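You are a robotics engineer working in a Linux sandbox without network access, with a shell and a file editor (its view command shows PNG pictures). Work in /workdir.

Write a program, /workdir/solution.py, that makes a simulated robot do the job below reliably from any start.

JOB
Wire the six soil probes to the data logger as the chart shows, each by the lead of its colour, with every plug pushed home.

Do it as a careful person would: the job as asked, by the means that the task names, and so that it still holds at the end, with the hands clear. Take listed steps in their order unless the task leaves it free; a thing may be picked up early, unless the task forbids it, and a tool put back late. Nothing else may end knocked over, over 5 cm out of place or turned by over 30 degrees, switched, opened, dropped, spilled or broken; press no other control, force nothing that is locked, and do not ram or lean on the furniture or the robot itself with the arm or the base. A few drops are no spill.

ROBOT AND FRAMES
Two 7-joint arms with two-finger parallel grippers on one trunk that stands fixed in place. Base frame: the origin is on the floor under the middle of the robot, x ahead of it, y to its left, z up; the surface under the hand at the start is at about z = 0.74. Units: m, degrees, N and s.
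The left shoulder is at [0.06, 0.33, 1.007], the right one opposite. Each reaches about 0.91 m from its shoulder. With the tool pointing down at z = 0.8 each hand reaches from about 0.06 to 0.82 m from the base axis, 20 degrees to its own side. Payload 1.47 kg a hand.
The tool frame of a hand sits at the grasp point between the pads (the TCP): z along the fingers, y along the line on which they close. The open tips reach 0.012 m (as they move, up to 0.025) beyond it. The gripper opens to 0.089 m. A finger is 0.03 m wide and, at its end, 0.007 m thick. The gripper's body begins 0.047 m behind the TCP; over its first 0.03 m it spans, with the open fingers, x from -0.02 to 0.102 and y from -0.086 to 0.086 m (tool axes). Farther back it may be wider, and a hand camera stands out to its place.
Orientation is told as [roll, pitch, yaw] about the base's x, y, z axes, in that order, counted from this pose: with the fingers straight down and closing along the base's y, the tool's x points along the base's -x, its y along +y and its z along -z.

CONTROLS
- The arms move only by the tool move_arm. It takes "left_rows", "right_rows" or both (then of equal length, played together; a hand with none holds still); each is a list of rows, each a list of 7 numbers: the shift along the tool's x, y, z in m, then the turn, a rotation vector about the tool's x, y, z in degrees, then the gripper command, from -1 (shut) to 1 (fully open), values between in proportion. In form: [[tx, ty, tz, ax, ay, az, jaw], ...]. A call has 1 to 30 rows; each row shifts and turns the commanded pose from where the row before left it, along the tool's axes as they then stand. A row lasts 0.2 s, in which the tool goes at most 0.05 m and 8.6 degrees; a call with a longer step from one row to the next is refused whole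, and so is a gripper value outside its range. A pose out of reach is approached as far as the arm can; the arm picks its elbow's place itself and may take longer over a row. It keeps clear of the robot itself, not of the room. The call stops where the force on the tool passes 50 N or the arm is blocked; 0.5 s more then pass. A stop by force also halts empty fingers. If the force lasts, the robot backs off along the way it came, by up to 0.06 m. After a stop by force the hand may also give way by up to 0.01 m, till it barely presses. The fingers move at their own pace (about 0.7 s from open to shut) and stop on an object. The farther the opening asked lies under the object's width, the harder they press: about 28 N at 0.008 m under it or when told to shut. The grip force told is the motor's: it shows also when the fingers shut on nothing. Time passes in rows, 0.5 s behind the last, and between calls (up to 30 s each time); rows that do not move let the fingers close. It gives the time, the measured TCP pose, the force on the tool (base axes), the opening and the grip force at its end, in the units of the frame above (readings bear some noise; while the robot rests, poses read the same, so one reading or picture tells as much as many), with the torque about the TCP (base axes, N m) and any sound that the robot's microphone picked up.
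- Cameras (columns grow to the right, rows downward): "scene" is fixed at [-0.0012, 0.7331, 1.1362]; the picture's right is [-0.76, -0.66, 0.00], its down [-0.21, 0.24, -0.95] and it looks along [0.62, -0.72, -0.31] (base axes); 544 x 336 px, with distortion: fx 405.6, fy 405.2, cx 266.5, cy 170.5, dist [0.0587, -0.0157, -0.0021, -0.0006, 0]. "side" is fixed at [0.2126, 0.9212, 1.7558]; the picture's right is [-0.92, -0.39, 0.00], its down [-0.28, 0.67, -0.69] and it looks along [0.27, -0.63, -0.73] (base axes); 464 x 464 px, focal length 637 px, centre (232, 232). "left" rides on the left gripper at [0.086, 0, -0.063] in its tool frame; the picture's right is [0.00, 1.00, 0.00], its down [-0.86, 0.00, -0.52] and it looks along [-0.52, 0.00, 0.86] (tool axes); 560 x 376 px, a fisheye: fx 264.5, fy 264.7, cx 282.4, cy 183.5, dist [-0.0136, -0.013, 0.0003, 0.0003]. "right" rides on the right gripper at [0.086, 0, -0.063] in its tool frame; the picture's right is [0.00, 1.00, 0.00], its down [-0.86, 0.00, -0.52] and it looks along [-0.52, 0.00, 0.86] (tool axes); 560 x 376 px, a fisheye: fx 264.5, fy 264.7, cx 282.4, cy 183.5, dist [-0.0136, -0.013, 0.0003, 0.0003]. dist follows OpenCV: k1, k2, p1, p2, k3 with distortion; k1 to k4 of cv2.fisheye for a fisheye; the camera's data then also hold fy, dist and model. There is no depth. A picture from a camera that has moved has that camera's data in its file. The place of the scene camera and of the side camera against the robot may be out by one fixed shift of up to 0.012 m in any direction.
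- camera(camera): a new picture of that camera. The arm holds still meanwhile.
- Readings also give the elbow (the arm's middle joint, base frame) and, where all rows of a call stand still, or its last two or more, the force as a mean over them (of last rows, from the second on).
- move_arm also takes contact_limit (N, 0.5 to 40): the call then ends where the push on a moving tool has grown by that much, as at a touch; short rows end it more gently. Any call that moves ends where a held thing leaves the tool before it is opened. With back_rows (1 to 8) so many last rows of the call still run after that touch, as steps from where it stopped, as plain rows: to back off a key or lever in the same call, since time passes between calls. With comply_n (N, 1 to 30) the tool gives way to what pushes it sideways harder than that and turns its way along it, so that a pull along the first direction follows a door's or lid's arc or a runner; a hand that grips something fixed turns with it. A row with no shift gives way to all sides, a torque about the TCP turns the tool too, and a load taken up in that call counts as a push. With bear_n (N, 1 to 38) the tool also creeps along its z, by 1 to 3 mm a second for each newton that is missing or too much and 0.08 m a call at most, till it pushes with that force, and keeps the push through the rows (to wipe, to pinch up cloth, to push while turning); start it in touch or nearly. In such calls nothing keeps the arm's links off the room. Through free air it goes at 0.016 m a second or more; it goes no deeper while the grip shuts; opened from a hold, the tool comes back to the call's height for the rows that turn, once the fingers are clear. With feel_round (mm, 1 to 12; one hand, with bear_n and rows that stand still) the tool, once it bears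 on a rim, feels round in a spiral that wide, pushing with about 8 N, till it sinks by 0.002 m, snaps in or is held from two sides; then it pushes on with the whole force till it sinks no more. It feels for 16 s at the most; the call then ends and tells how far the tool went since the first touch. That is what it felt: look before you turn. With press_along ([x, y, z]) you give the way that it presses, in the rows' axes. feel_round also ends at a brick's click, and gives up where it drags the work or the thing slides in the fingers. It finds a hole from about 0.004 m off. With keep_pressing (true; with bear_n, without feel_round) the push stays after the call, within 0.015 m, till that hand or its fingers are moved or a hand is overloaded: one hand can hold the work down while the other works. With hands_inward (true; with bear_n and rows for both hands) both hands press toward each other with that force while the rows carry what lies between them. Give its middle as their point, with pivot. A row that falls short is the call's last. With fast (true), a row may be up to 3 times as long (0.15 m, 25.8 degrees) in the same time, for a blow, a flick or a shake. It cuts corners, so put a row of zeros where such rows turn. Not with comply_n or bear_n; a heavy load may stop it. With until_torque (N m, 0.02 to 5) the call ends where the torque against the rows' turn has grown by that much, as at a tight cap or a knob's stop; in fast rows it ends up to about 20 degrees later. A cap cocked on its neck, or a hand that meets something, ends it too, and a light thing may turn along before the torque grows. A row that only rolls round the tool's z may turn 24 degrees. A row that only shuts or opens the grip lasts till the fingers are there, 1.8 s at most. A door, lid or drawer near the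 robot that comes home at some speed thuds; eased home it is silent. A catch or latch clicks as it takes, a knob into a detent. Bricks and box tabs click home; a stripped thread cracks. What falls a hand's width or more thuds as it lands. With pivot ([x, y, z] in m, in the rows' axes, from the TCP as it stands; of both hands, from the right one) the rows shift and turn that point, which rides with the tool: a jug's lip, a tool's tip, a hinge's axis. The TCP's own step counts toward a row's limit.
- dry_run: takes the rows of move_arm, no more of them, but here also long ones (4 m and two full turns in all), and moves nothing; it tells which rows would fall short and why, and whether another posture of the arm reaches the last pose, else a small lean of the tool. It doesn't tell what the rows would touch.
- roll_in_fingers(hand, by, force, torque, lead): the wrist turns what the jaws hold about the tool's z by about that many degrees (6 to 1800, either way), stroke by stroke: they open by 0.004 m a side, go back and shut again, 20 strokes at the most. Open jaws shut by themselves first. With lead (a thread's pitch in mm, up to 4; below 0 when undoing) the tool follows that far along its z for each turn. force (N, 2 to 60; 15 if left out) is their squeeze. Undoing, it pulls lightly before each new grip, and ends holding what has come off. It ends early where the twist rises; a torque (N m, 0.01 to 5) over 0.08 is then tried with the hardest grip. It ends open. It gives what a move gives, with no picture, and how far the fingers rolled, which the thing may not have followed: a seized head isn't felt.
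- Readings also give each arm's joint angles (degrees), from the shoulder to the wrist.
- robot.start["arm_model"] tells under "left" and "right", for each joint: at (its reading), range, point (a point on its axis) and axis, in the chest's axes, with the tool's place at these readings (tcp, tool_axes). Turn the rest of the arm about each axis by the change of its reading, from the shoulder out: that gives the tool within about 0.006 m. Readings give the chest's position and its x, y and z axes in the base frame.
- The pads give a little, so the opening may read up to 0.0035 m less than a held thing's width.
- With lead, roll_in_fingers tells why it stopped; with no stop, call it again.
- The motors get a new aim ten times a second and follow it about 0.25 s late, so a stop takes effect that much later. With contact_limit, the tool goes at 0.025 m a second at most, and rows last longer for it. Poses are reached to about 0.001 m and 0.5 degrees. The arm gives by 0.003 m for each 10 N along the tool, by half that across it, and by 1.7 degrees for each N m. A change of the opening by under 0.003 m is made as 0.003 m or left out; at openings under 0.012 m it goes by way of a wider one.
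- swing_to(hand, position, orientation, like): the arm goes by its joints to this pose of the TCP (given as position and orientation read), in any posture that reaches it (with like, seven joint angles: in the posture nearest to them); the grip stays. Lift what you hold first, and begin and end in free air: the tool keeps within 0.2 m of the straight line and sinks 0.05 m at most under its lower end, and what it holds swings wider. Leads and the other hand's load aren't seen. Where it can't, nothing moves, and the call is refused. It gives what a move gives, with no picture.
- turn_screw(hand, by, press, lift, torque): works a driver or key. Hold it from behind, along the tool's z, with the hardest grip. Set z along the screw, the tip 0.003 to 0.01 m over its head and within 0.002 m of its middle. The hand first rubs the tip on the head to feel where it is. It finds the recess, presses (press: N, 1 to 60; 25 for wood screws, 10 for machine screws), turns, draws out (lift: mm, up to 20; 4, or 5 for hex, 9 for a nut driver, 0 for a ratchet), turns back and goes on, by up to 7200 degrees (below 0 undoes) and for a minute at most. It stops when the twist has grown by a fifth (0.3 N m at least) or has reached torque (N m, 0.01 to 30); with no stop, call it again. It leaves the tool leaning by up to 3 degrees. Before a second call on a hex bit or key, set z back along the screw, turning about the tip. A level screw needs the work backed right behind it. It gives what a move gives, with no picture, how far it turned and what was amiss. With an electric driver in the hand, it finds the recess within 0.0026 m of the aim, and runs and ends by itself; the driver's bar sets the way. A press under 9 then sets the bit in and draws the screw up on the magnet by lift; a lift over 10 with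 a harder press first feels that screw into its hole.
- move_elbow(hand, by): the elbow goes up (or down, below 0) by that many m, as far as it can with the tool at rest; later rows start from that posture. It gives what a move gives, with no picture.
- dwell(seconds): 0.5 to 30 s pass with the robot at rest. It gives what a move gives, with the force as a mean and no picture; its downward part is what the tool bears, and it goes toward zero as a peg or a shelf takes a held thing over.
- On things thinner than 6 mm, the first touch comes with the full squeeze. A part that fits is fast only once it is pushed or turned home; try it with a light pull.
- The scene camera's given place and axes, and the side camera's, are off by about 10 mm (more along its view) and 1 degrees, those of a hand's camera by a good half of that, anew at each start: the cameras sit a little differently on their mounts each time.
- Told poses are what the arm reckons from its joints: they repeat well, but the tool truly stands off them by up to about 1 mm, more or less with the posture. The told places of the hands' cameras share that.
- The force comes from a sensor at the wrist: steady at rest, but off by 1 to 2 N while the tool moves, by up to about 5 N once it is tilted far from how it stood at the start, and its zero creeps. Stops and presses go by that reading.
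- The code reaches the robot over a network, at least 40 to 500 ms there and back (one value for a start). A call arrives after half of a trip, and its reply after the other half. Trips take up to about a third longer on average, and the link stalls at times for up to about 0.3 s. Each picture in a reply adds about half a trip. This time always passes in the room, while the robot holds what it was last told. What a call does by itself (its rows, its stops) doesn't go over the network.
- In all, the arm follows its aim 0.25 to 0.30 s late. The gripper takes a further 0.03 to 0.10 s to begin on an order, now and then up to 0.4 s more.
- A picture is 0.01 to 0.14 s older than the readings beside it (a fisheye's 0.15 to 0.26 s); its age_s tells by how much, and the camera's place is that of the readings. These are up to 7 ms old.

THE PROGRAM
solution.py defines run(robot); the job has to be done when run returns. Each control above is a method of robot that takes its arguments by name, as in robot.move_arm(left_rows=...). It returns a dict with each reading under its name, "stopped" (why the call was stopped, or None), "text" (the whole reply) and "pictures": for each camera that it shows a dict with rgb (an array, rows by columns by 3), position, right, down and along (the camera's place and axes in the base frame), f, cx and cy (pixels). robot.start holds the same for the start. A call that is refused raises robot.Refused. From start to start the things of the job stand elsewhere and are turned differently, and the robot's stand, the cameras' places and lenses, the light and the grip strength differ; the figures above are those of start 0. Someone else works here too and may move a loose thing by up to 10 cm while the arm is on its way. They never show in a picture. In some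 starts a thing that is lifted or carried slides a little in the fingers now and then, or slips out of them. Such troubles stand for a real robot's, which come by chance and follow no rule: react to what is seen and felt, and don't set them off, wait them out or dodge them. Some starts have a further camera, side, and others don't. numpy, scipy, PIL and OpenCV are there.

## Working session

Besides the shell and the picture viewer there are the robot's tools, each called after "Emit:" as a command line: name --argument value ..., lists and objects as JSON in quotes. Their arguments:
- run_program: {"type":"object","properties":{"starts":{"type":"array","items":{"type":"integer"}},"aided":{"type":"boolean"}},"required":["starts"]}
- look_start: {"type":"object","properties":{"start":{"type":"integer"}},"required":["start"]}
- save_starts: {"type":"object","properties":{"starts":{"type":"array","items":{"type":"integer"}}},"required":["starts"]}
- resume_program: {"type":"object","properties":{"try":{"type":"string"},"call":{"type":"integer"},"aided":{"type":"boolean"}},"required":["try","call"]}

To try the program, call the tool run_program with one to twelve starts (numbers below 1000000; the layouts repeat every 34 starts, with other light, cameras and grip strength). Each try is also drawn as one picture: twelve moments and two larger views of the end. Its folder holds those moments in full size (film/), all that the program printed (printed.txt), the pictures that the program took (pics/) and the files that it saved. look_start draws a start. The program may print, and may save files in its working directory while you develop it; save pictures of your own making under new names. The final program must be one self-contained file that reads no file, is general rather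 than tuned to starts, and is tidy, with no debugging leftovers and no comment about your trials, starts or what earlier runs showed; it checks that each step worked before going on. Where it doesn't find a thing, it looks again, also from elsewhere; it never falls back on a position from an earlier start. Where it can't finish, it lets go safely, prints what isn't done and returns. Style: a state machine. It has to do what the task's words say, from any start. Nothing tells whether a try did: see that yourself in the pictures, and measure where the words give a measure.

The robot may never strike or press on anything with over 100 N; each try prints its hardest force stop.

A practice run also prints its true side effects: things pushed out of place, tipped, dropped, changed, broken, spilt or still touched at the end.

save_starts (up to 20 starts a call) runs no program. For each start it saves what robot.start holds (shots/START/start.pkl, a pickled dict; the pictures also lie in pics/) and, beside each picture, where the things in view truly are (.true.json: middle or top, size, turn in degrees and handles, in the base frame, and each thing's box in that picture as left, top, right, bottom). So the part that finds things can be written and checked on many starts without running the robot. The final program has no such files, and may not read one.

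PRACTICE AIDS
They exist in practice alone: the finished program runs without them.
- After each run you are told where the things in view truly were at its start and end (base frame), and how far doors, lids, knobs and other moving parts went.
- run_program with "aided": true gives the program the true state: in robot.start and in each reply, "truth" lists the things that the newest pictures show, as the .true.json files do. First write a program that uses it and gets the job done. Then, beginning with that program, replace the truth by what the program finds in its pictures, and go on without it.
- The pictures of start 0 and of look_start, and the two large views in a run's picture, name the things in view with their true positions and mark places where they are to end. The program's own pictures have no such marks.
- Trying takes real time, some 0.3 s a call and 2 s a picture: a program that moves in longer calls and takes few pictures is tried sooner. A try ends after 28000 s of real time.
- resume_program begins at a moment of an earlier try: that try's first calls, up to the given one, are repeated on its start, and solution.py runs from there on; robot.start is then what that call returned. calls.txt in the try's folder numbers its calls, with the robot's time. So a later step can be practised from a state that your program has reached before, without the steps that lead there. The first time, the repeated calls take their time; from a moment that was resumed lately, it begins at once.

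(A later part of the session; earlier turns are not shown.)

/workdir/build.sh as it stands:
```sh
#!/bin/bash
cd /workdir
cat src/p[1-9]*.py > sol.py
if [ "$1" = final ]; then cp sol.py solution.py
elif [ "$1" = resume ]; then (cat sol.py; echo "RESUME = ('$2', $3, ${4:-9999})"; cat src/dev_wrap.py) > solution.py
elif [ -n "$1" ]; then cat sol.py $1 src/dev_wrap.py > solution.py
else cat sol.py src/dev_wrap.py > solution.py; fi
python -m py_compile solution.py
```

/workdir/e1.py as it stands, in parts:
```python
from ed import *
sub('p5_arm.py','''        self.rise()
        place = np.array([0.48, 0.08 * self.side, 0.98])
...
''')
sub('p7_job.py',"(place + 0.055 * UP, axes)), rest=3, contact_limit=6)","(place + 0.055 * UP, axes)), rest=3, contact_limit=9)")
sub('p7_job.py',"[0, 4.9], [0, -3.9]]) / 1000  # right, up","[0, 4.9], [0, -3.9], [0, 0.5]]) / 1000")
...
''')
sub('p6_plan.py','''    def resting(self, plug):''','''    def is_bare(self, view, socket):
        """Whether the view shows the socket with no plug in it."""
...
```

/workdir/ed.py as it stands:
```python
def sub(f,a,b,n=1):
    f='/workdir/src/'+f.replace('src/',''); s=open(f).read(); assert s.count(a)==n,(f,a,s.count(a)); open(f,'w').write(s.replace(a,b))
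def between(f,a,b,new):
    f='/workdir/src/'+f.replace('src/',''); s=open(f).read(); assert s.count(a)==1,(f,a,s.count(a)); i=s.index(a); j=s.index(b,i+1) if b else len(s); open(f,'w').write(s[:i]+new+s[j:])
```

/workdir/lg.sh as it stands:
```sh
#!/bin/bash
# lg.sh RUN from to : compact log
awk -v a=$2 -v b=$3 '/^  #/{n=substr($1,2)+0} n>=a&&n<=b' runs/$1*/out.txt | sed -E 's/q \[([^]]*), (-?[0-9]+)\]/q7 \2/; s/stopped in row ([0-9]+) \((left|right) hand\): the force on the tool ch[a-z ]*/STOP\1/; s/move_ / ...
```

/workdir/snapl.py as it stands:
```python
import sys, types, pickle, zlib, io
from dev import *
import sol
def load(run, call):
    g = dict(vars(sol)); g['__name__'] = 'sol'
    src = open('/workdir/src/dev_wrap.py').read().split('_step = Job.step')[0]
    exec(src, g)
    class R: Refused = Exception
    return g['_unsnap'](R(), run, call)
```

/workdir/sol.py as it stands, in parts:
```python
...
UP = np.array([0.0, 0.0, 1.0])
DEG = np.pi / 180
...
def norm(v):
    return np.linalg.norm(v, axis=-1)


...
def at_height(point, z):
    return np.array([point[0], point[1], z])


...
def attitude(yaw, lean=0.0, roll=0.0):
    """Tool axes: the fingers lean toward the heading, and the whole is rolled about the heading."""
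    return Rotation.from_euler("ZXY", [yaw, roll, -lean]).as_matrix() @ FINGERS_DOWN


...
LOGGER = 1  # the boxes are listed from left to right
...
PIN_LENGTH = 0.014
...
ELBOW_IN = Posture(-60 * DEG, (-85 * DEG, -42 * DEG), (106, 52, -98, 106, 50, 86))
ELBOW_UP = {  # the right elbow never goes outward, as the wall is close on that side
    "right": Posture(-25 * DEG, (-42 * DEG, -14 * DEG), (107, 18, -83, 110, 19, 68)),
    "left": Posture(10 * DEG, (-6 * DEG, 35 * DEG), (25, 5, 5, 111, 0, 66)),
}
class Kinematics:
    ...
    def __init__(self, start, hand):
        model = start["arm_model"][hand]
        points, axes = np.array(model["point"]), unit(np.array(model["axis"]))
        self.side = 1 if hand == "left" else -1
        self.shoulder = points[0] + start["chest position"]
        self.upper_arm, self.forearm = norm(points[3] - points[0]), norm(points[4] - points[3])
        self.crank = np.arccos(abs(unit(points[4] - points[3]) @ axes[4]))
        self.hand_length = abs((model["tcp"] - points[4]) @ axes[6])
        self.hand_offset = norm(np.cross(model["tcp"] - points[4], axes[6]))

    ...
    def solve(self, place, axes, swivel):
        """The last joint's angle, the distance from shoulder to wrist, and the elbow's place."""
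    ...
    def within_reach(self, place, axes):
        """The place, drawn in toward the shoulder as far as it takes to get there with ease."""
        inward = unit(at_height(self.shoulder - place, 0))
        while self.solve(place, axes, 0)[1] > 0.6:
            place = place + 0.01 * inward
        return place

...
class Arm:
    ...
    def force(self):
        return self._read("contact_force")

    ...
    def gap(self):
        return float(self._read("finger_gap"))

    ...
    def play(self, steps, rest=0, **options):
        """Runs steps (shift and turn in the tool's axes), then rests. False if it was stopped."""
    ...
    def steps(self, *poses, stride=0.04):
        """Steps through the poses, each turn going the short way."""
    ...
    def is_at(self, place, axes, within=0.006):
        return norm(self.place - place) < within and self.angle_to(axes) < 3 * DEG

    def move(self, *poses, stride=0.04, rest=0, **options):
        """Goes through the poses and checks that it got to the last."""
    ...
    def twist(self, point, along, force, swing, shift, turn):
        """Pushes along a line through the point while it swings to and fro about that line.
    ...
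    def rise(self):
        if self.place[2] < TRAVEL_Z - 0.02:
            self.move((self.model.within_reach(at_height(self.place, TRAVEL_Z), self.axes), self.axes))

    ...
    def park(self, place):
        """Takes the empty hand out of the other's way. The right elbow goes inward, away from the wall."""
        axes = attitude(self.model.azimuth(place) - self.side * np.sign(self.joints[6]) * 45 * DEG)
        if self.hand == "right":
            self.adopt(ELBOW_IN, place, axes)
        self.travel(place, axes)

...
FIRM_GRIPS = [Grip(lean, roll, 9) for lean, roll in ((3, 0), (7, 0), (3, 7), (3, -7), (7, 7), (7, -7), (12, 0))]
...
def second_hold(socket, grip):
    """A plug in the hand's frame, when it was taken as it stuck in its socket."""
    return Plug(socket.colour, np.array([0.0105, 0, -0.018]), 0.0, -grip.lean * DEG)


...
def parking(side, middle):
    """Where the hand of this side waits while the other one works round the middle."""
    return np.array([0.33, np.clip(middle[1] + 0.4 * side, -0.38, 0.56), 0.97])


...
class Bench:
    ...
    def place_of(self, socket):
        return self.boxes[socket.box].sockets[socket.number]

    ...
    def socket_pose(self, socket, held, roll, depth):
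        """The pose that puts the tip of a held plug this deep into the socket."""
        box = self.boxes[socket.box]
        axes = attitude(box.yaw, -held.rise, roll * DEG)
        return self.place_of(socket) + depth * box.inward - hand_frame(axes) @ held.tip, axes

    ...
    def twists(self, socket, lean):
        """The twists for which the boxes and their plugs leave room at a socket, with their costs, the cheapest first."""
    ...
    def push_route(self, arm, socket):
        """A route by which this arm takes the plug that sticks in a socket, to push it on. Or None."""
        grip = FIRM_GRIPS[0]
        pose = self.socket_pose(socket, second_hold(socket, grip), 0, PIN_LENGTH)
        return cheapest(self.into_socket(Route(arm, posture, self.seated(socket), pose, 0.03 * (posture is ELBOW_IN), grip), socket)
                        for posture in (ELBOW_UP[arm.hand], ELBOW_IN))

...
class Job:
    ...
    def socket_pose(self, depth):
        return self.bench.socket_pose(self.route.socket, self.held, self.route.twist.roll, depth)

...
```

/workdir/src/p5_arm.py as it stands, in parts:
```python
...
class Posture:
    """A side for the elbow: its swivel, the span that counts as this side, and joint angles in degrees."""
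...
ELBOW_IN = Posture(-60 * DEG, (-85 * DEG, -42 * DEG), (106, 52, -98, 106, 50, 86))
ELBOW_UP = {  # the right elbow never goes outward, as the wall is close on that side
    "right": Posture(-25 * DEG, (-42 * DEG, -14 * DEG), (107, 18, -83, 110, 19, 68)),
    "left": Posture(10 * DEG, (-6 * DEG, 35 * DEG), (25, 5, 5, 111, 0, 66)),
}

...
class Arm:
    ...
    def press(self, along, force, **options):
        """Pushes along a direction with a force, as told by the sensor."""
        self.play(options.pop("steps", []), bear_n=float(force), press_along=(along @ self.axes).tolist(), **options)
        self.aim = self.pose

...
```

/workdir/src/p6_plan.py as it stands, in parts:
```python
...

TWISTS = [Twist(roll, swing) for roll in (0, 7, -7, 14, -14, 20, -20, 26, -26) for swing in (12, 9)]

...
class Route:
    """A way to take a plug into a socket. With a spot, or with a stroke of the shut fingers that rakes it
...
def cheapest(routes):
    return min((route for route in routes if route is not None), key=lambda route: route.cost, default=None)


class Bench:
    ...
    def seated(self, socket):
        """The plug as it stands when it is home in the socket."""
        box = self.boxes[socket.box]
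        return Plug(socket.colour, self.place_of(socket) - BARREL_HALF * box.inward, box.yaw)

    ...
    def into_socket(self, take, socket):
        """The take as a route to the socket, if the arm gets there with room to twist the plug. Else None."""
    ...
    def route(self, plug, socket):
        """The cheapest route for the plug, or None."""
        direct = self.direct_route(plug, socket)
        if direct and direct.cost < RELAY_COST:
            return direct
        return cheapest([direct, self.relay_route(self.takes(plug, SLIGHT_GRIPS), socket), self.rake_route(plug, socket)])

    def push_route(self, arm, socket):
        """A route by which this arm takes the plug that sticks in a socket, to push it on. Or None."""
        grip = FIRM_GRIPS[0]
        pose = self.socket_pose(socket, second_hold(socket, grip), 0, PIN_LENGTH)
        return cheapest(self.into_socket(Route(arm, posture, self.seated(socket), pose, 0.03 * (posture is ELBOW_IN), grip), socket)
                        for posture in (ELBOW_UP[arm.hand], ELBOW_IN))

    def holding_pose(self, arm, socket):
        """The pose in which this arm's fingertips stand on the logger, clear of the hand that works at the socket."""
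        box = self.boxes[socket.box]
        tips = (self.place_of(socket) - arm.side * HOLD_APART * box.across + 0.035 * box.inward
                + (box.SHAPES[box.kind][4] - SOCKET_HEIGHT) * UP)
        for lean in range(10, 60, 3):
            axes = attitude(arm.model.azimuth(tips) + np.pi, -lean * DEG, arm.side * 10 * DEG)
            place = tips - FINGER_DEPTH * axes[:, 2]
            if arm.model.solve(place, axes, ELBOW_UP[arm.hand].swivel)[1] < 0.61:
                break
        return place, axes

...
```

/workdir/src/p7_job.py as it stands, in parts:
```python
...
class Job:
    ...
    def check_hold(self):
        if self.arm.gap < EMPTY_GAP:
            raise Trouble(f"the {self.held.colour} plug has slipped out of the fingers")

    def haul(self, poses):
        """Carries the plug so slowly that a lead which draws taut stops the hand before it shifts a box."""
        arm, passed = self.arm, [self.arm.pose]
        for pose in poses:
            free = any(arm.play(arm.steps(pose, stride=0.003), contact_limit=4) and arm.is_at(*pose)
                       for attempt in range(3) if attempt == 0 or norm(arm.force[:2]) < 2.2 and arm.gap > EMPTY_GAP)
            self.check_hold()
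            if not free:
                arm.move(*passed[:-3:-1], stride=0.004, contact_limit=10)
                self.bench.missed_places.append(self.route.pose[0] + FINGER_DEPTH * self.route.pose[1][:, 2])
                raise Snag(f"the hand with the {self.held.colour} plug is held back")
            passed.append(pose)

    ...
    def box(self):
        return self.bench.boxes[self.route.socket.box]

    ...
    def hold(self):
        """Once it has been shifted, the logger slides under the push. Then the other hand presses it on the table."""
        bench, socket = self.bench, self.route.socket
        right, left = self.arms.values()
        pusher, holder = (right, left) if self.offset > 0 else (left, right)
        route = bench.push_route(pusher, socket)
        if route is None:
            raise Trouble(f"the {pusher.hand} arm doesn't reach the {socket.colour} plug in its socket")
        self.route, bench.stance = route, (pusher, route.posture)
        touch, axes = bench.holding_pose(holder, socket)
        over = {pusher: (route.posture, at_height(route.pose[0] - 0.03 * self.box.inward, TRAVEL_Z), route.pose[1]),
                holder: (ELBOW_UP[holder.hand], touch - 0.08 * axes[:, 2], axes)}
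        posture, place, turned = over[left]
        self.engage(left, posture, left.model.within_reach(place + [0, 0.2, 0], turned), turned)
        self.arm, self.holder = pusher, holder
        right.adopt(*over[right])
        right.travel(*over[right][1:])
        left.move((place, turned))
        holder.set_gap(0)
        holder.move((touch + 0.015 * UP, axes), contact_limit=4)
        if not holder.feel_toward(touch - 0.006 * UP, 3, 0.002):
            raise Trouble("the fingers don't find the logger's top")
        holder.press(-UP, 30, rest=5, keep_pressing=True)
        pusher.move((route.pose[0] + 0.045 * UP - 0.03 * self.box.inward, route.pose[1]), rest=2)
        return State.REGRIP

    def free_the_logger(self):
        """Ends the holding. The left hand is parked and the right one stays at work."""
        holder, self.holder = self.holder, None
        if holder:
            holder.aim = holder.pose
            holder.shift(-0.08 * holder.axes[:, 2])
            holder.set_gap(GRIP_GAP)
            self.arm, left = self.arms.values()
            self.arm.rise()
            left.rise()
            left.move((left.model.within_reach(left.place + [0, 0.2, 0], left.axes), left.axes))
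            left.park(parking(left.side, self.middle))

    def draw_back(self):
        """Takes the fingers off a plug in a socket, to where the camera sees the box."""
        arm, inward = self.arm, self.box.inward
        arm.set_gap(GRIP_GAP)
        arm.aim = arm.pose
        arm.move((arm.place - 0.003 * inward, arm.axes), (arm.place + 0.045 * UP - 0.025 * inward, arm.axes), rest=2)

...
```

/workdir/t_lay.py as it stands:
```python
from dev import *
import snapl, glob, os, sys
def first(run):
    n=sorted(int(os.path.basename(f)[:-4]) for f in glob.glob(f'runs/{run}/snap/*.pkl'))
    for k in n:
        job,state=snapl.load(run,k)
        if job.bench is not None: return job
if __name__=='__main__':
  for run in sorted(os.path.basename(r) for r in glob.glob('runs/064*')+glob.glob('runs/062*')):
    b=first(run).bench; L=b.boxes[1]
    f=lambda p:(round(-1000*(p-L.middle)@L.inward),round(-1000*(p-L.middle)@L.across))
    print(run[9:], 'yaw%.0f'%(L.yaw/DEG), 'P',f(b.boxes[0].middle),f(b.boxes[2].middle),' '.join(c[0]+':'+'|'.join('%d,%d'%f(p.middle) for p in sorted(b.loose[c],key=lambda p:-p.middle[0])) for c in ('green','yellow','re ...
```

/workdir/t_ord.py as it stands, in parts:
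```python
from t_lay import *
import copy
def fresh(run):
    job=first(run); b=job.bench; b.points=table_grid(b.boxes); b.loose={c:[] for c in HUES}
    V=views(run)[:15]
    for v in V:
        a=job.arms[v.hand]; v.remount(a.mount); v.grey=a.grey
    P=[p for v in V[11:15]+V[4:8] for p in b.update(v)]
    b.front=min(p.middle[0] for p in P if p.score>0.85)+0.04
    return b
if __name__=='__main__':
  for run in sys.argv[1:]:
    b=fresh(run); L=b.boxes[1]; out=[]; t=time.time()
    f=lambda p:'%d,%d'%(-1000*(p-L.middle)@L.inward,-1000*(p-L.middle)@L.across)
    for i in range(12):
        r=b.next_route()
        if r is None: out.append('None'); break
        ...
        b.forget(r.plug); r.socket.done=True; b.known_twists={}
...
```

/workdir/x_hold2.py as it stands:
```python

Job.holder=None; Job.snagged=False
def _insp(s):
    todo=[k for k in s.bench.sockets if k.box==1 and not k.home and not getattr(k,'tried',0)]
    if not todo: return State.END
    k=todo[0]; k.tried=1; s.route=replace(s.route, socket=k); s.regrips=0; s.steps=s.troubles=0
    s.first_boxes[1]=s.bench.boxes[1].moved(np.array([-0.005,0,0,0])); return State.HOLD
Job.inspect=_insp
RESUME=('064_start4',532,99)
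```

Emit:
resume_program --try "064_start4" --call 532

```text
start 4: the program ran to its end; ended at 1457 s after 70 calls; force stops 0; side effects: none; picture: runs/067_start4/film.png
truly, at the start (base frame, m): probe lead middle [0.432, 0.302, 0.742]; probe plug middle [0.369, 0.154, 0.746], turned 154.0 degrees; probe plug middle [0.405, 0.143, 0.746], turned -6.0 degrees; probe lead middle [0.537, 0.274, 0.745]; probe plug middle [0.461, 0.134, 0.746], turned -17.0 degrees; probe plug middle [0.497, 0.119, 0.746], turned -21.0 degrees; probe lead middle [0.556, 0.37, 0.742]; probe plug middle [0.528, 0.212, 0.746], turned 143.0 degrees; probe plug middle [0.566, 0.21, 0.746], turned 5.0 degrees; probe lead middle [0.431, -0.147, 0.742]; probe plug middle [0.374, 0.003, 0.746], turned 16.0 degrees; probe plug middle [0.41, 0.012, 0.746], turned 179.0 degrees; probe lead middle [0.425, -0.193, 0.745]; probe plug middle [0.477, -0.04, 0.747], turned 167.0 degrees; probe plug middle [0.504, -0.059, 0.746], turned 162.0 degrees; probe lead middle [0.535, -0.099, 0.742]
truly, at the end (base frame, m): probe lead middle [0.531, 0.319, 0.763]; probe plug middle [0.637, 0.163, 0.785], turned -108.0 degrees; probe plug middle [0.581, 0.431, 0.785], turned 102.0 degrees; probe lead middle [0.531, 0.317, 0.759]; probe plug middle [0.592, 0.362, 0.785], turned 101.0 degrees; probe plug middle [0.64, 0.208, 0.785], turned -92.0 degrees; probe lead middle [0.518, 0.224, 0.761]; probe plug middle [0.602, 0.293, 0.785], turned -83.0 degrees; probe plug middle [0.62, 0.074, 0.785], turned -108.0 degrees; probe lead middle [0.557, -0.01, 0.762]; probe plug middle [0.629, 0.118, 0.785], turned -96.0 degrees; probe plug middle [0.599, -0.102, 0.785], turned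 -91.0 degrees; probe lead middle [0.451, -0.096, 0.756]; probe plug middle [0.605, -0.015, 0.785], turned -95.0 degrees; probe plug middle [0.601, -0.172, 0.785], turned 57.0 degrees; probe lead middle [0.545, -0.151, 0.759]
HOLD: the left arm doesn't reach the yellow plug in its socket
 0 not done 603 calls 100 s
```

```bash
cd /workdir && ./lg.sh 067 532 603 150 | grep -v "^ == PLAN" | awk '/#/{ if ($0 ~ /heard|stop|STOP|fell|short|press/ || NR<30) print; next} {print}' | cut -c1-165 | head -70
```

```text
  #533 l 2 [0.5675 0.2877 0.931] [-0.1 -6.3 8.8] q7 155 F [0.1 -0.1 -0.1] gap 0.0221 t 1318.0 
  #534 l 6 [0.5756 0.3625 0.9305] [0.1 -2.8 -6.8] q7 134 F [-0.3 -0.4 -0.2] gap 0.0221 t 1320.1 
  #535 r 1 [0.3302 -0.2958 0.9902] [0.0 0.1 -37.9] q7 -168 F [-0.1 0.6 -1.2] gap 0.0216 t 1321.2 
  #536 swing r 0 [0.4803 -0.0799 0.98] [-0.1 0.0 -143.3] q7 -19 F [0.2 0.0 -1.2] gap 0.0216 t 1325.0 
  #537 r 6 [0.6419 -0.0117 0.9308] [-10.2 9.5 -151.3] q7 -27 F [0.0 0.7 -0.6] gap 0.0216 t 1327.1 
  #538 l 5 [0.5751 0.1625 0.9298] [0.2 -2.7 -6.8] q7 156 F [0.3 -0.4 -0.3] gap 0.0221 t 1328.9 
  #539 r 1 [0.6412 -0.0115 0.9302] [-10.2 9.6 -151.4] q7 -27 F [0.0 0.1 -0.9] gap 0.0 t 1330.2 
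  #540 r 2 [0.6472 0.0078 0.8676] [-10.3 10.0 -151.4] q7 -29 F [0.1 0.4 -0.8] gap 0.0 t 1333.6 
  #541 r 11 [0.6471 0.0072 0.857] [-10.3 10.0 -151.4] q7 -29 F [0.0 0.5 -0.3] gap 0.0 t 1335.9 >> STOP8
  #542 r 5 [0.6475 0.0073 0.8565] [-10.3 10.0 -151.4] q7 -29 F [-13.3 -5.8 28.8] gap 0.0 t 1337.7 
  #543 l 5 [0.5734 0.1627 0.848] [0.0 -2.8 -6.8] q7 152 F [0.1 -0.3 -0.3] gap 0.0216 t 1340.3 
 == REGRIP  (cpu 2)
  #544 camera left
  moved 0.0010613761675597746
  seen 1 1 -5.2 1.00
  #545 l 4 [0.5982 0.1597 0.8038] [0.0 -2.8 -6.9] q7 152 F [0.1 0.3 0.1] gap 0.0216 t 1344.4 
  #546 l 1 [0.5984 0.1598 0.8037] [0.0 -2.8 -6.9] q7 152 F [0.0 -0.7 -0.3] gap 0.0129 t 1345.6 
 == PUSH  (cpu 2)
  #547 l 8 [0.6061 0.1604 0.8033] [-0.2 -2.1 -6.7] q7 153 F [-10.7 2.2 4.0] gap 0.0129 t 1348.1 
  push 13.936605493263482 15.208925742841027 [-10.9497  -0.5944   3.9   ]
 == REGRIP  (cpu 2)
  #548 l 1 [0.6095 0.1583 0.8026] [0.2 -2.5 -7.2] q7 153 F [0.1 -0.1 0.0] gap 0.0224 t 1349.4 
  #549 l 5 [0.5849 0.1617 0.848] [0.2 -2.5 -7.2] q7 153 F [0.2 0.1 -0.1] gap 0.0224 t 1351.2 
  #550 camera left
  moved 0.007749088582670711
  seen 1 1 -4.2 0.98
  #551 l 4 [0.607 0.1615 0.8032] [-0.1 -2.9 -7.6] q7 152 F [0.2 -0.2 0.0] gap 0.0224 t 1355.2 
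  #552 l 1 [0.6071 0.1611 0.8029] [-0.1 -3.0 -8.1] q7 152 F [-0.1 1.2 0.1] gap 0.0129 t 1356.5 
 == PUSH  (cpu 2)
  push 13.773864510722065 15.65754352127485 [-11.0724  -1.1546   3.7   ]
 == REGRIP  (cpu 2)
  moved 0.00568391668925484
  seen 1 1 -3.6 0.98
 == PUSH  (cpu 2)
  push 13.933932431735155 13.539013402886374 [-11.3075  -2.1864   3.9   ]
  #560 l 8 [0.6195 0.1622 0.803] [-0.2 -2.3 -9.7] q7 152 F [-14.6 3.5 5.4] gap 0.0129 t 1372.1 >> heard: snap
  push 14.683932431735155 17.14539926960113 [-15.0413  -0.8601   5.6   ]
 == RELEASE  (cpu 2)
  moved 0.0034097630604737385
 == INSPECT  (cpu 3)
 == HOLD  (cpu 3)
HOLD: the left arm doesn't reach the yellow plug in its socket
 == RECOVER  (cpu 3)
 == INSPECT  (cpu 4)
 == HOLD  (cpu 4)
  #581 r 11 [0.6439 -0.0365 0.8569] [-10.3 9.7 -154.7] q7 -32 F [0.1 0.4 -0.7] gap 0.0 t 1418.7 >> STOP8
 == REGRIP  (cpu 4)
  moved 0.00047275532583916885
  seen 1 2 -4.6 1.03
 == PUSH  (cpu 5)
  push 13.98266734722839 16.959022653122844 [-10.902   -0.2136   4.5   ]
 == REGRIP  (cpu 5)
  moved 0.005100695943984774
  seen 1 2 -4.0 1.02
 == PUSH  (cpu 5)
  #593 l 8 [0.6162 0.1185 0.8029] [-0.2 -3.1 -10.1] q7 156 F [-13.8 2.5 7.0] gap 0.0129 t 1442.6 >> heard: snap
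  push 14.16122043592429 14.744038773370585 [-13.8634  -0.2369   6.9   ]
 == RELEASE  (cpu 5)
  moved 0.00019637993464469093
 == INSPECT  (cpu 5)
```

```bash
cd /workdir && python - <<'E'
import snapl,glob,os
from dev import *
for run,n in (('064_start4',532),('064_start7',584),('064_start13',609)):
    job,st=snapl.load(run,n); b=job.bench; b.known_twists={}; R,L=job.arms.values()
    for k in b.sockets:
        a=L if k.number<3 else R
        if k.box==1 and b.push_route(a,k) is None:
            pose=b.socket_pose(k,second_hold(k,FIRM_GRIPS[0]),0,PIN_LENGTH)
            print(run,k.number,b.place_of(k),[(t.roll,t.swing,round(c,2)) for c,t in b.twists(k,3)[:7]],[(round(a.model.solve(*pose,p.swivel)[0]/DEG),round(a.model.solve(*pose,p.swivel)[1],3)) for p in (ELBOW_UP[a.hand],ELBOW_IN)])
E
```

```text
064_start4 0 [0.6353 0.2013 0.7857] [] [(-163, np.float64(0.479)), (147, np.float64(0.496))]
064_start4 5 [ 0.6088 -0.0222  0.7857] [(0, 12, np.float64(0.05)), (7, 12, np.float64(0.06)), (-7, 12, np.float64(0.07)), (0, 9, np.float64(0.08)), (14, 12, np.float64(0.09)), (7, 9, np.float64(0.09)), (20, 12, np.float64(0.1))] [(-160, np.float64(0.529)), (-176, np.float64(0.539))]
064_start7 3 [ 0.6605 -0.0137  0.7846] [(0, 12, 0.0), (7, 12, 0.01), (-7, 12, 0.01), (0, 9, 0.03), (7, 9, 0.04), (-7, 9, 0.04)] [(-162, np.float64(0.575)), (-175, np.float64(0.582))]
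064_start7 4 [ 0.6576 -0.0586  0.7846] [(0, 12, 0.0), (7, 12, 0.01), (-7, 12, 0.01), (0, 9, 0.03), (7, 9, 0.04), (-7, 9, 0.04)] [(-167, np.float64(0.552)), (178, np.float64(0.561))]
064_start7 5 [ 0.6548 -0.1035  0.7846] [(0, 12, 0.0), (7, 12, 0.01), (-7, 12, 0.01), (14, 12, 0.03), (0, 9, 0.03), (20, 12, 0.04), (7, 9, 0.04)] [(-172, np.float64(0.532)), (172, np.float64(0.542))]
064_start13 0 [0.6916 0.2297 0.7842] [] [(180, np.float64(0.528)), (137, np.float64(0.542))]
064_start13 3 [0.6523 0.1006 0.7842] [(0, 12, 0.0), (7, 12, 0.01), (-7, 12, 0.01), (0, 9, 0.03), (7, 9, 0.04), (-7, 9, 0.04)] [(-133, np.float64(0.636)), (-142, np.float64(0.638))]
```

```bash
cd /workdir && python - <<'E'
import snapl,glob,os,re,pickle
from dev import *
s=pickle.load(open('shots/1/start.pkl','rb')); print(s['arm_model']['right']['range'],s['arm_model']['left']['range'])
q=[]
for f in glob.glob('runs/064*/out.txt'):
    q+=[(h,int(v)) for h,v in re.findall(r'#\d+ move_ (.) .*? q \[.*?, (-?\d+)\] F',open(f).read())]
for h in 'lr': a=sorted(v for k,v in q if k==h); print(h,a[:3],a[-3:])
job,st=snapl.load('064_start7',584); b=job.bench; R,L=job.arms.values()
k=[k for k in b.sockets if k.box==1 and k.number==5][0]; held=second_hold(k,FIRM_GRIPS[0])
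for x,y in ((0.56,-0.14),(0.66,-0.14),(0.56,-0.06),(0.66,-0.06),(0.56,0.02),(0.66,0.02),(0.6,0.12)):
    b.boxes[1]=replace(b.boxes[1],middle=np.array([x,y+0.1125,0.785]),yaw=0.0)
    print(x,y,[ [round(R.model.solve(*b.socket_pose(k,held,r,0.014),sw*DEG)[0]/DEG) for r in (-14,-7,0,7,14)] for sw in (10,-25,-60)], R.model.solve(*b.socket_pose(k,held,0,0.014),10*DEG)[2].round(2))
print(attitude(0,0,7*DEG)[:,2])
E
```

```text
[[-175.0, 175.0], [-116.0, 118.0], [-175.0, 175.0], [-3.0, 181.0], [-175.0, 175.0], [-95.0, 178.0], [-175.0, 175.0]] [[-175.0, 175.0], [-116.0, 118.0], [-175.0, 175.0], [-3.0, 181.0], [-175.0, 175.0], [-95.0, 178.0], [-175.0, 175.0]]
l [-176, -173, -172] [171, 173, 174]
r [-175, -168, -168] [170, 170, 174]
0.56 -0.14 [[-132, -137, -145, -155, -168], [-164, -173, 177, 167, 158], [173, 166, 160, 154, 148]] [ 0.22 -0.32  1.26]
0.66 -0.14 [[-140, -145, -152, -160, -170], [-165, -173, 179, 171, 163], [175, 170, 164, 158, 153]] [ 0.27 -0.3   1.21]
0.56 -0.06 [[-128, -132, -138, -146, -158], [-156, -163, -172, 178, 168], [-177, 177, 170, 164, 158]] [ 0.23 -0.28  1.25]
0.66 -0.06 [[-137, -141, -146, -153, -162], [-158, -164, -171, -179, 172], [-174, 180, 174, 168, 163]] [ 0.28 -0.26  1.19]
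0.56 0.02 [[-125, -128, -132, -139, -148], [-148, -155, -162, -172, 179], [-167, -173, -179, 175, 169]] [ 0.25 -0.24  1.22]
0.66 0.02 [[-136, -137, -141, -146, -154], [-150, -155, -162, -169, -178], [-162, -168, -175, 179, 173]] [ 0.29 -0.22  1.16]
0.6 0.12 [[-130, -129, -131, -135, -142], [-140, -145, -151, -158, -167], [-148, -156, -163, -169, -176]] [ 0.27 -0.17  1.15]
[ 0.      0.1219 -0.9925]
```

```bash
cd /workdir && python - <<'E'
from ed import *
sub('p6_plan.py',"for swing in (12, 9)]","for swing in (12, 9, 6)]")
sub('p5_arm.py','''ELBOW_UP = {  # the right elbow never goes outward, as the wall is close on that side
    "right": Posture(-25 * DEG, (-42 * DEG, -14 * DEG), (107, 18, -83, 110, 19, 68)),
    "left": Posture(10 * DEG, (-6 * DEG, 35 * DEG), (25, 5, 5, 111, 0, 66)),
}''','''ELBOW_OUT = Posture(10 * DEG, (-6 * DEG, 35 * DEG), (25, 5, 5, 111, 0, 66))
ELBOW_UP = {  # the right elbow stays a little inward, as the wall is close on that side
    "right": Posture(-25 * DEG, (-42 * DEG, -14 * DEG), (107, 18, -83, 110, 19, 68)), "left": ELBOW_OUT}''')
between('p6_plan.py',"        return cheapest(self.into_socket(Route(arm, posture, self.seated","    def holding_pose",'''        takes = [Route(arm, posture, self.seated(socket), pose, cost, grip)
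                 for posture, cost in ((ELBOW_UP[arm.hand], 0), (ELBOW_OUT, 0.01), (ELBOW_IN, 0.03))]
        return cheapest(self.into_socket(take, socket) for take in takes)

''')
f='p7_job.py'
sub(f,'''        holder.press(-UP, 30, rest=5, keep_pressing=True)
''','''        for force in (12, 30, 30, 30):
            sideways = at_height(holder.force - 0.25 * force * self.box.inward, 0)  # the fingers also draw it back
            holder.press(-UP, force, steps=[[*sideways / 9000 @ holder.axes, 0, 0, 0]] * 3, rest=1, keep_pressing=True)
''')
E
./build.sh; python - <<'E'
from t_lay import *
for run in sorted(os.path.basename(r) for r in glob.glob('runs/064*')+glob.glob('runs/062*')):
    b=first(run).bench; S={(k.box,k.number):k for k in b.sockets}; o=[]
    for a,n in (((1,0),(1,1)),((1,5),(1,4)),((0,2),(0,1)),((2,0),(2,1))):
        for d in (False,True):
            S[n].done=d; b.known_twists={}; t=min((b.twists(S[a],g)[:1] for g in (3,7,12)),key=lambda t:t[0][0] if t else 9); o.append('%d/%d:%.2f'%(t[0][1].roll,t[0][1].swing,t[0][0]) if t else 'NONE')
        S[n].done=False; o.append('|')
    print(run[9:],' '.join(o))
E
```

```text
25 26/12:0.07 26/12:0.07 | -7/12:0.02 -7/12:0.02 | 0/12:0.00 0/12:0.00 | 0/12:0.00 0/12:0.00 |
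29 0/12:0.00 0/12:0.00 | 0/12:0.00 0/12:0.00 | -7/12:0.01 -7/12:0.01 | 7/12:0.02 7/12:0.02 |
36 0/12:0.00 0/12:0.00 | 0/12:0.00 0/12:0.00 | 0/12:0.00 0/12:0.00 | 7/12:0.01 7/12:0.01 |
1 0/12:0.00 0/12:0.00 | -7/12:0.01 -7/12:0.01 | -7/12:0.01 -7/12:0.01 | 0/12:0.00 0/12:0.00 |
10 20/12:0.04 20/12:0.04 | 0/12:0.00 0/12:0.00 | 0/12:0.00 0/12:0.00 | 7/12:0.01 7/12:0.01 |
11 0/12:0.00 0/12:0.00 | -20/12:0.04 -20/12:0.04 | -14/12:0.03 -14/12:0.03 | 0/12:0.00 0/12:0.00 |
12 0/12:0.00 0/12:0.00 | 0/12:0.00 0/12:0.00 | -7/12:0.01 -7/12:0.01 | 7/12:0.01 7/12:0.01 |
13 0/12:0.00 0/12:0.00 | 0/12:0.00 0/12:0.00 | -7/12:0.01 -7/12:0.01 | 7/12:0.01 7/12:0.01 |
17 0/12:0.00 0/12:0.00 | 0/12:0.00 0/12:0.00 | -14/12:0.03 -14/12:0.03 | 14/12:0.03 14/12:0.03 |
3 0/12:0.02 0/12:0.02 | -20/12:0.04 -20/12:0.04 | 0/12:0.00 0/12:0.00 | 0/12:0.00 0/12:0.00 |
4 20/12:0.04 20/12:0.04 | -7/12:0.01 -7/12:0.01 | 0/12:0.00 0/12:0.00 | 0/12:0.00 0/12:0.00 |
5 20/12:0.04 20/12:0.04 | 0/12:0.00 0/12:0.00 | 0/12:0.00 0/12:0.00 | 7/12:0.02 7/12:0.02 |
6 0/12:0.00 0/12:0.00 | 0/12:0.00 0/12:0.00 | -7/12:0.01 -7/12:0.01 | 7/12:0.02 7/12:0.02 |
7 0/12:0.00 0/12:0.00 | 0/12:0.00 0/12:0.00 | -7/12:0.01 -7/12:0.01 | 7/12:0.01 7/12:0.01 |
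8 14/12:0.03 14/12:0.03 | -14/12:0.03 -14/12:0.03 | 0/12:0.00 0/12:0.00 | 0/12:0.00 0/12:0.00 |
```

```bash
cd /workdir && python - <<'E'
from ed import *
f='p6_plan.py'
sub(f,"def holding_pose(self, arm, socket):","def holding_pose(self, arm, route):")
sub(f,'''clear of the hand that works at the socket."""
        box = self.boxes[socket.box]
''','''clear of the hand on the route."""
        socket, box = route.socket, self.boxes[LOGGER]
        roll = arm.side * (10 + max(0, -arm.side * route.twist.roll))
''')
sub(f,"-lean * DEG, arm.side * 10 * DEG)","-lean * DEG, roll * DEG)")
sub('p7_job.py',"bench.holding_pose(holder, socket)","bench.holding_pose(holder, route)")
E
./build.sh x_hold2.py; cat > hl.sh <<'E'
#!/bin/bash
./lg.sh $1 0 9999 150 | grep -v "^ == PLAN\|^ == REGRIP\|^ == PUSH" | awk '/#/{ if ($0 ~ /heard|fell|short|leant|REFU/ || $0 ~ /2[5-9]\.[0-9]\] gap|3[0-9]\.[0-9]\] gap/) print; next} {print}' | sed -E 's/([0-9]\.[0-9]{4})[0-9]+/\1/g; s/ gap.* t / /; s/ \(cpu.*//' | cut -c1-140
E
chmod +x hl.sh
```

```text
(no output)
```

Emit:
resume_program --try "064_start4" --call 532

```text
start 4: the program ran to its end; ended at 1525 s after 99 calls; force stops 0; side effects: none; picture: runs/068_start4/film.png
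truly, at the start (base frame, m): probe lead middle [0.432, 0.302, 0.742]; probe plug middle [0.369, 0.154, 0.746], turned 154.0 degrees; probe plug middle [0.405, 0.143, 0.746], turned -6.0 degrees; probe lead middle [0.537, 0.274, 0.745]; probe plug middle [0.461, 0.134, 0.746], turned -17.0 degrees; probe plug middle [0.497, 0.119, 0.746], turned -21.0 degrees; probe lead middle [0.556, 0.37, 0.742]; probe plug middle [0.528, 0.212, 0.746], turned 143.0 degrees; probe plug middle [0.566, 0.21, 0.746], turned 5.0 degrees; probe lead middle [0.431, -0.147, 0.742]; probe plug middle [0.374, 0.003, 0.746], turned 16.0 degrees; probe plug middle [0.41, 0.012, 0.746], turned 179.0 degrees; probe lead middle [0.425, -0.193, 0.745]; probe plug middle [0.477, -0.04, 0.747], turned 167.0 degrees; probe plug middle [0.504, -0.059, 0.746], turned 162.0 degrees; probe lead middle [0.535, -0.099, 0.742]
truly, at the end (base frame, m): probe lead middle [0.527, 0.319, 0.763]; probe plug middle [0.624, 0.16, 0.785], turned -105.0 degrees; probe plug middle [0.581, 0.431, 0.785], turned 102.0 degrees; probe lead middle [0.528, 0.317, 0.759]; probe plug middle [0.592, 0.362, 0.785], turned 101.0 degrees; probe plug middle [0.631, 0.204, 0.785], turned -93.0 degrees; probe lead middle [0.512, 0.224, 0.762]; probe plug middle [0.602, 0.293, 0.785], turned -83.0 degrees; probe plug middle [0.609, 0.071, 0.785], turned -106.0 degrees; probe lead middle [0.55, -0.014, 0.762]; probe plug middle [0.617, 0.115, 0.785], turned -94.0 degrees; probe plug middle [0.592, -0.108, 0.785], turned -88.0 degrees; probe lead middle [0.445, -0.102, 0.755]; probe plug middle [0.596, -0.018, 0.785], turned -94.0 degrees; probe plug middle [0.597, -0.178, 0.785], turned 59.0 degrees; probe lead middle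 [0.542, -0.155, 0.759]
 0 not done 632 calls 141 s
```

```bash
cd /workdir && ./hl.sh 068 | head -60
```

```text
 == INSPECT 
 == HOLD 
  #543 r 4 [0.6463 0.0077 0.8565] [-10.1 10.5 -151.2] q7 -29 F [-5.6 -3.2 27.8] 1340.5 
  #544 r 4 [0.6459 0.0075 0.8566] [-10.0 11.4 -151.2] q7 -30 F [3.0 0.2 28.5] 1342.2 
  #545 r 4 [0.646 0.0072 0.8568] [-9.9 11.6 -151.3] q7 -30 F [5.0 0.4 28.8] 1343.8 
  moved 0.0012
  seen 1 1 -5.2 0.99
  push 13.9247 12.2772 [-12.2014  -0.941    4.9   ]
  push 14.6747 15.1594 [-12.3848  -1.6239   2.8   ]
  moved 0.0058
  seen 1 1 -2.3 0.98
  #557 l 8 [0.6103 0.1593 0.803] [-0.1 -2.2 -8.6] q7 152 F [-12.8 1.7 5.7] 1367.0 >> heard: snap
  push 14.0 14.4240 [-12.9108   0.2052   5.7   ]
 == RELEASE 
  moved 0.0003
 == INSPECT 
 == HOLD 
  #579 r 4 [0.6571 0.0458 0.8556] [-24.6 9.7 -151.0] q7 -32 F [-4.9 -4.5 28.5] 1416.0 
  #580 r 4 [0.6568 0.0457 0.8558] [-24.4 10.6 -151.0] q7 -33 F [4.3 -0.8 28.6] 1417.6 
  #581 r 4 [0.6567 0.0456 0.856] [-24.3 10.9 -151.1] q7 -33 F [7.1 0.0 28.9] 1419.2 
  moved 0.0004
  seen 1 0 -5.3 0.97
  push 13.7874 10.8536 [-13.0156   1.5376   4.5   ]
  #587 l 8 [0.6172 0.1999 0.8019] [13.9 -2.0 -9.0] q7 158 F [-11.9 1.9 3.1] 1432.1 >> heard: snap
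  push 14.5374 15.1193 [-12.2627  -0.1925   2.9   ]
 == RELEASE 
  moved 0.0005
 == INSPECT 
 == HOLD 
  #612 r 4 [0.6412 -0.0406 0.8563] [-17.6 10.4 -155.9] q7 -36 F [-3.7 -1.2 27.0] 1491.1 
  #613 r 4 [0.641 -0.0407 0.8564] [-17.5 11.0 -155.9] q7 -37 F [0.6 -0.9 29.6] 1492.7 
  #614 r 4 [0.6405 -0.0406 0.8566] [-17.5 11.4 -156.0] q7 -37 F [4.7 0.3 29.3] 1494.3 
  moved 0.0006
  seen 1 2 -4.6 1.03
  push 14.0684 10.9537 [-13.1985  -0.2981   5.6   ]
  push 14.8184 11.3158 [-15.1903  -1.4084   5.7   ]
  push 15.5684 12.3865 [-13.0464  -0.625    3.1   ]
  #622 l 8 [0.6046 0.1132 0.8029] [7.1 -1.2 -8.5] q7 173 F [-15.9 2.3 5.2] 1511.1 >> heard: snap
  push 16.3184 15.0346 [-15.9964  -0.0704   5.4   ]
 == RELEASE 
  moved 0.0002
 == INSPECT 
```

```bash
cd /workdir && python - <<'E'
from ed import *
f='p7_job.py'
between(f,"        holder, self.holder = self.holder, None","    def draw_back",'''        if self.holder:
            right, left = self.arms.values()
            for arm in (right, left):
                arm.aim = arm.pose
                arm.rise()
            left.move((left.model.within_reach(left.place + [0, 0.2, 0], left.axes), left.axes))
            left.park(parking(left.side, self.middle))
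            self.arm, self.holder = right, None

''')
between(f,"            free = any(","            self.check_hold()\n            if not free",'''            for _ in range(3):
                free = arm.play(arm.steps(pose, stride=0.003), contact_limit=4) and arm.is_at(*pose)
                self.check_hold()
                if free or norm(arm.force[:2]) > 2.2:
                    break
''')
sub(f,"            self.check_hold()\n            if not free","            if not free")
E
./build.sh
```

```text
(no output)
```

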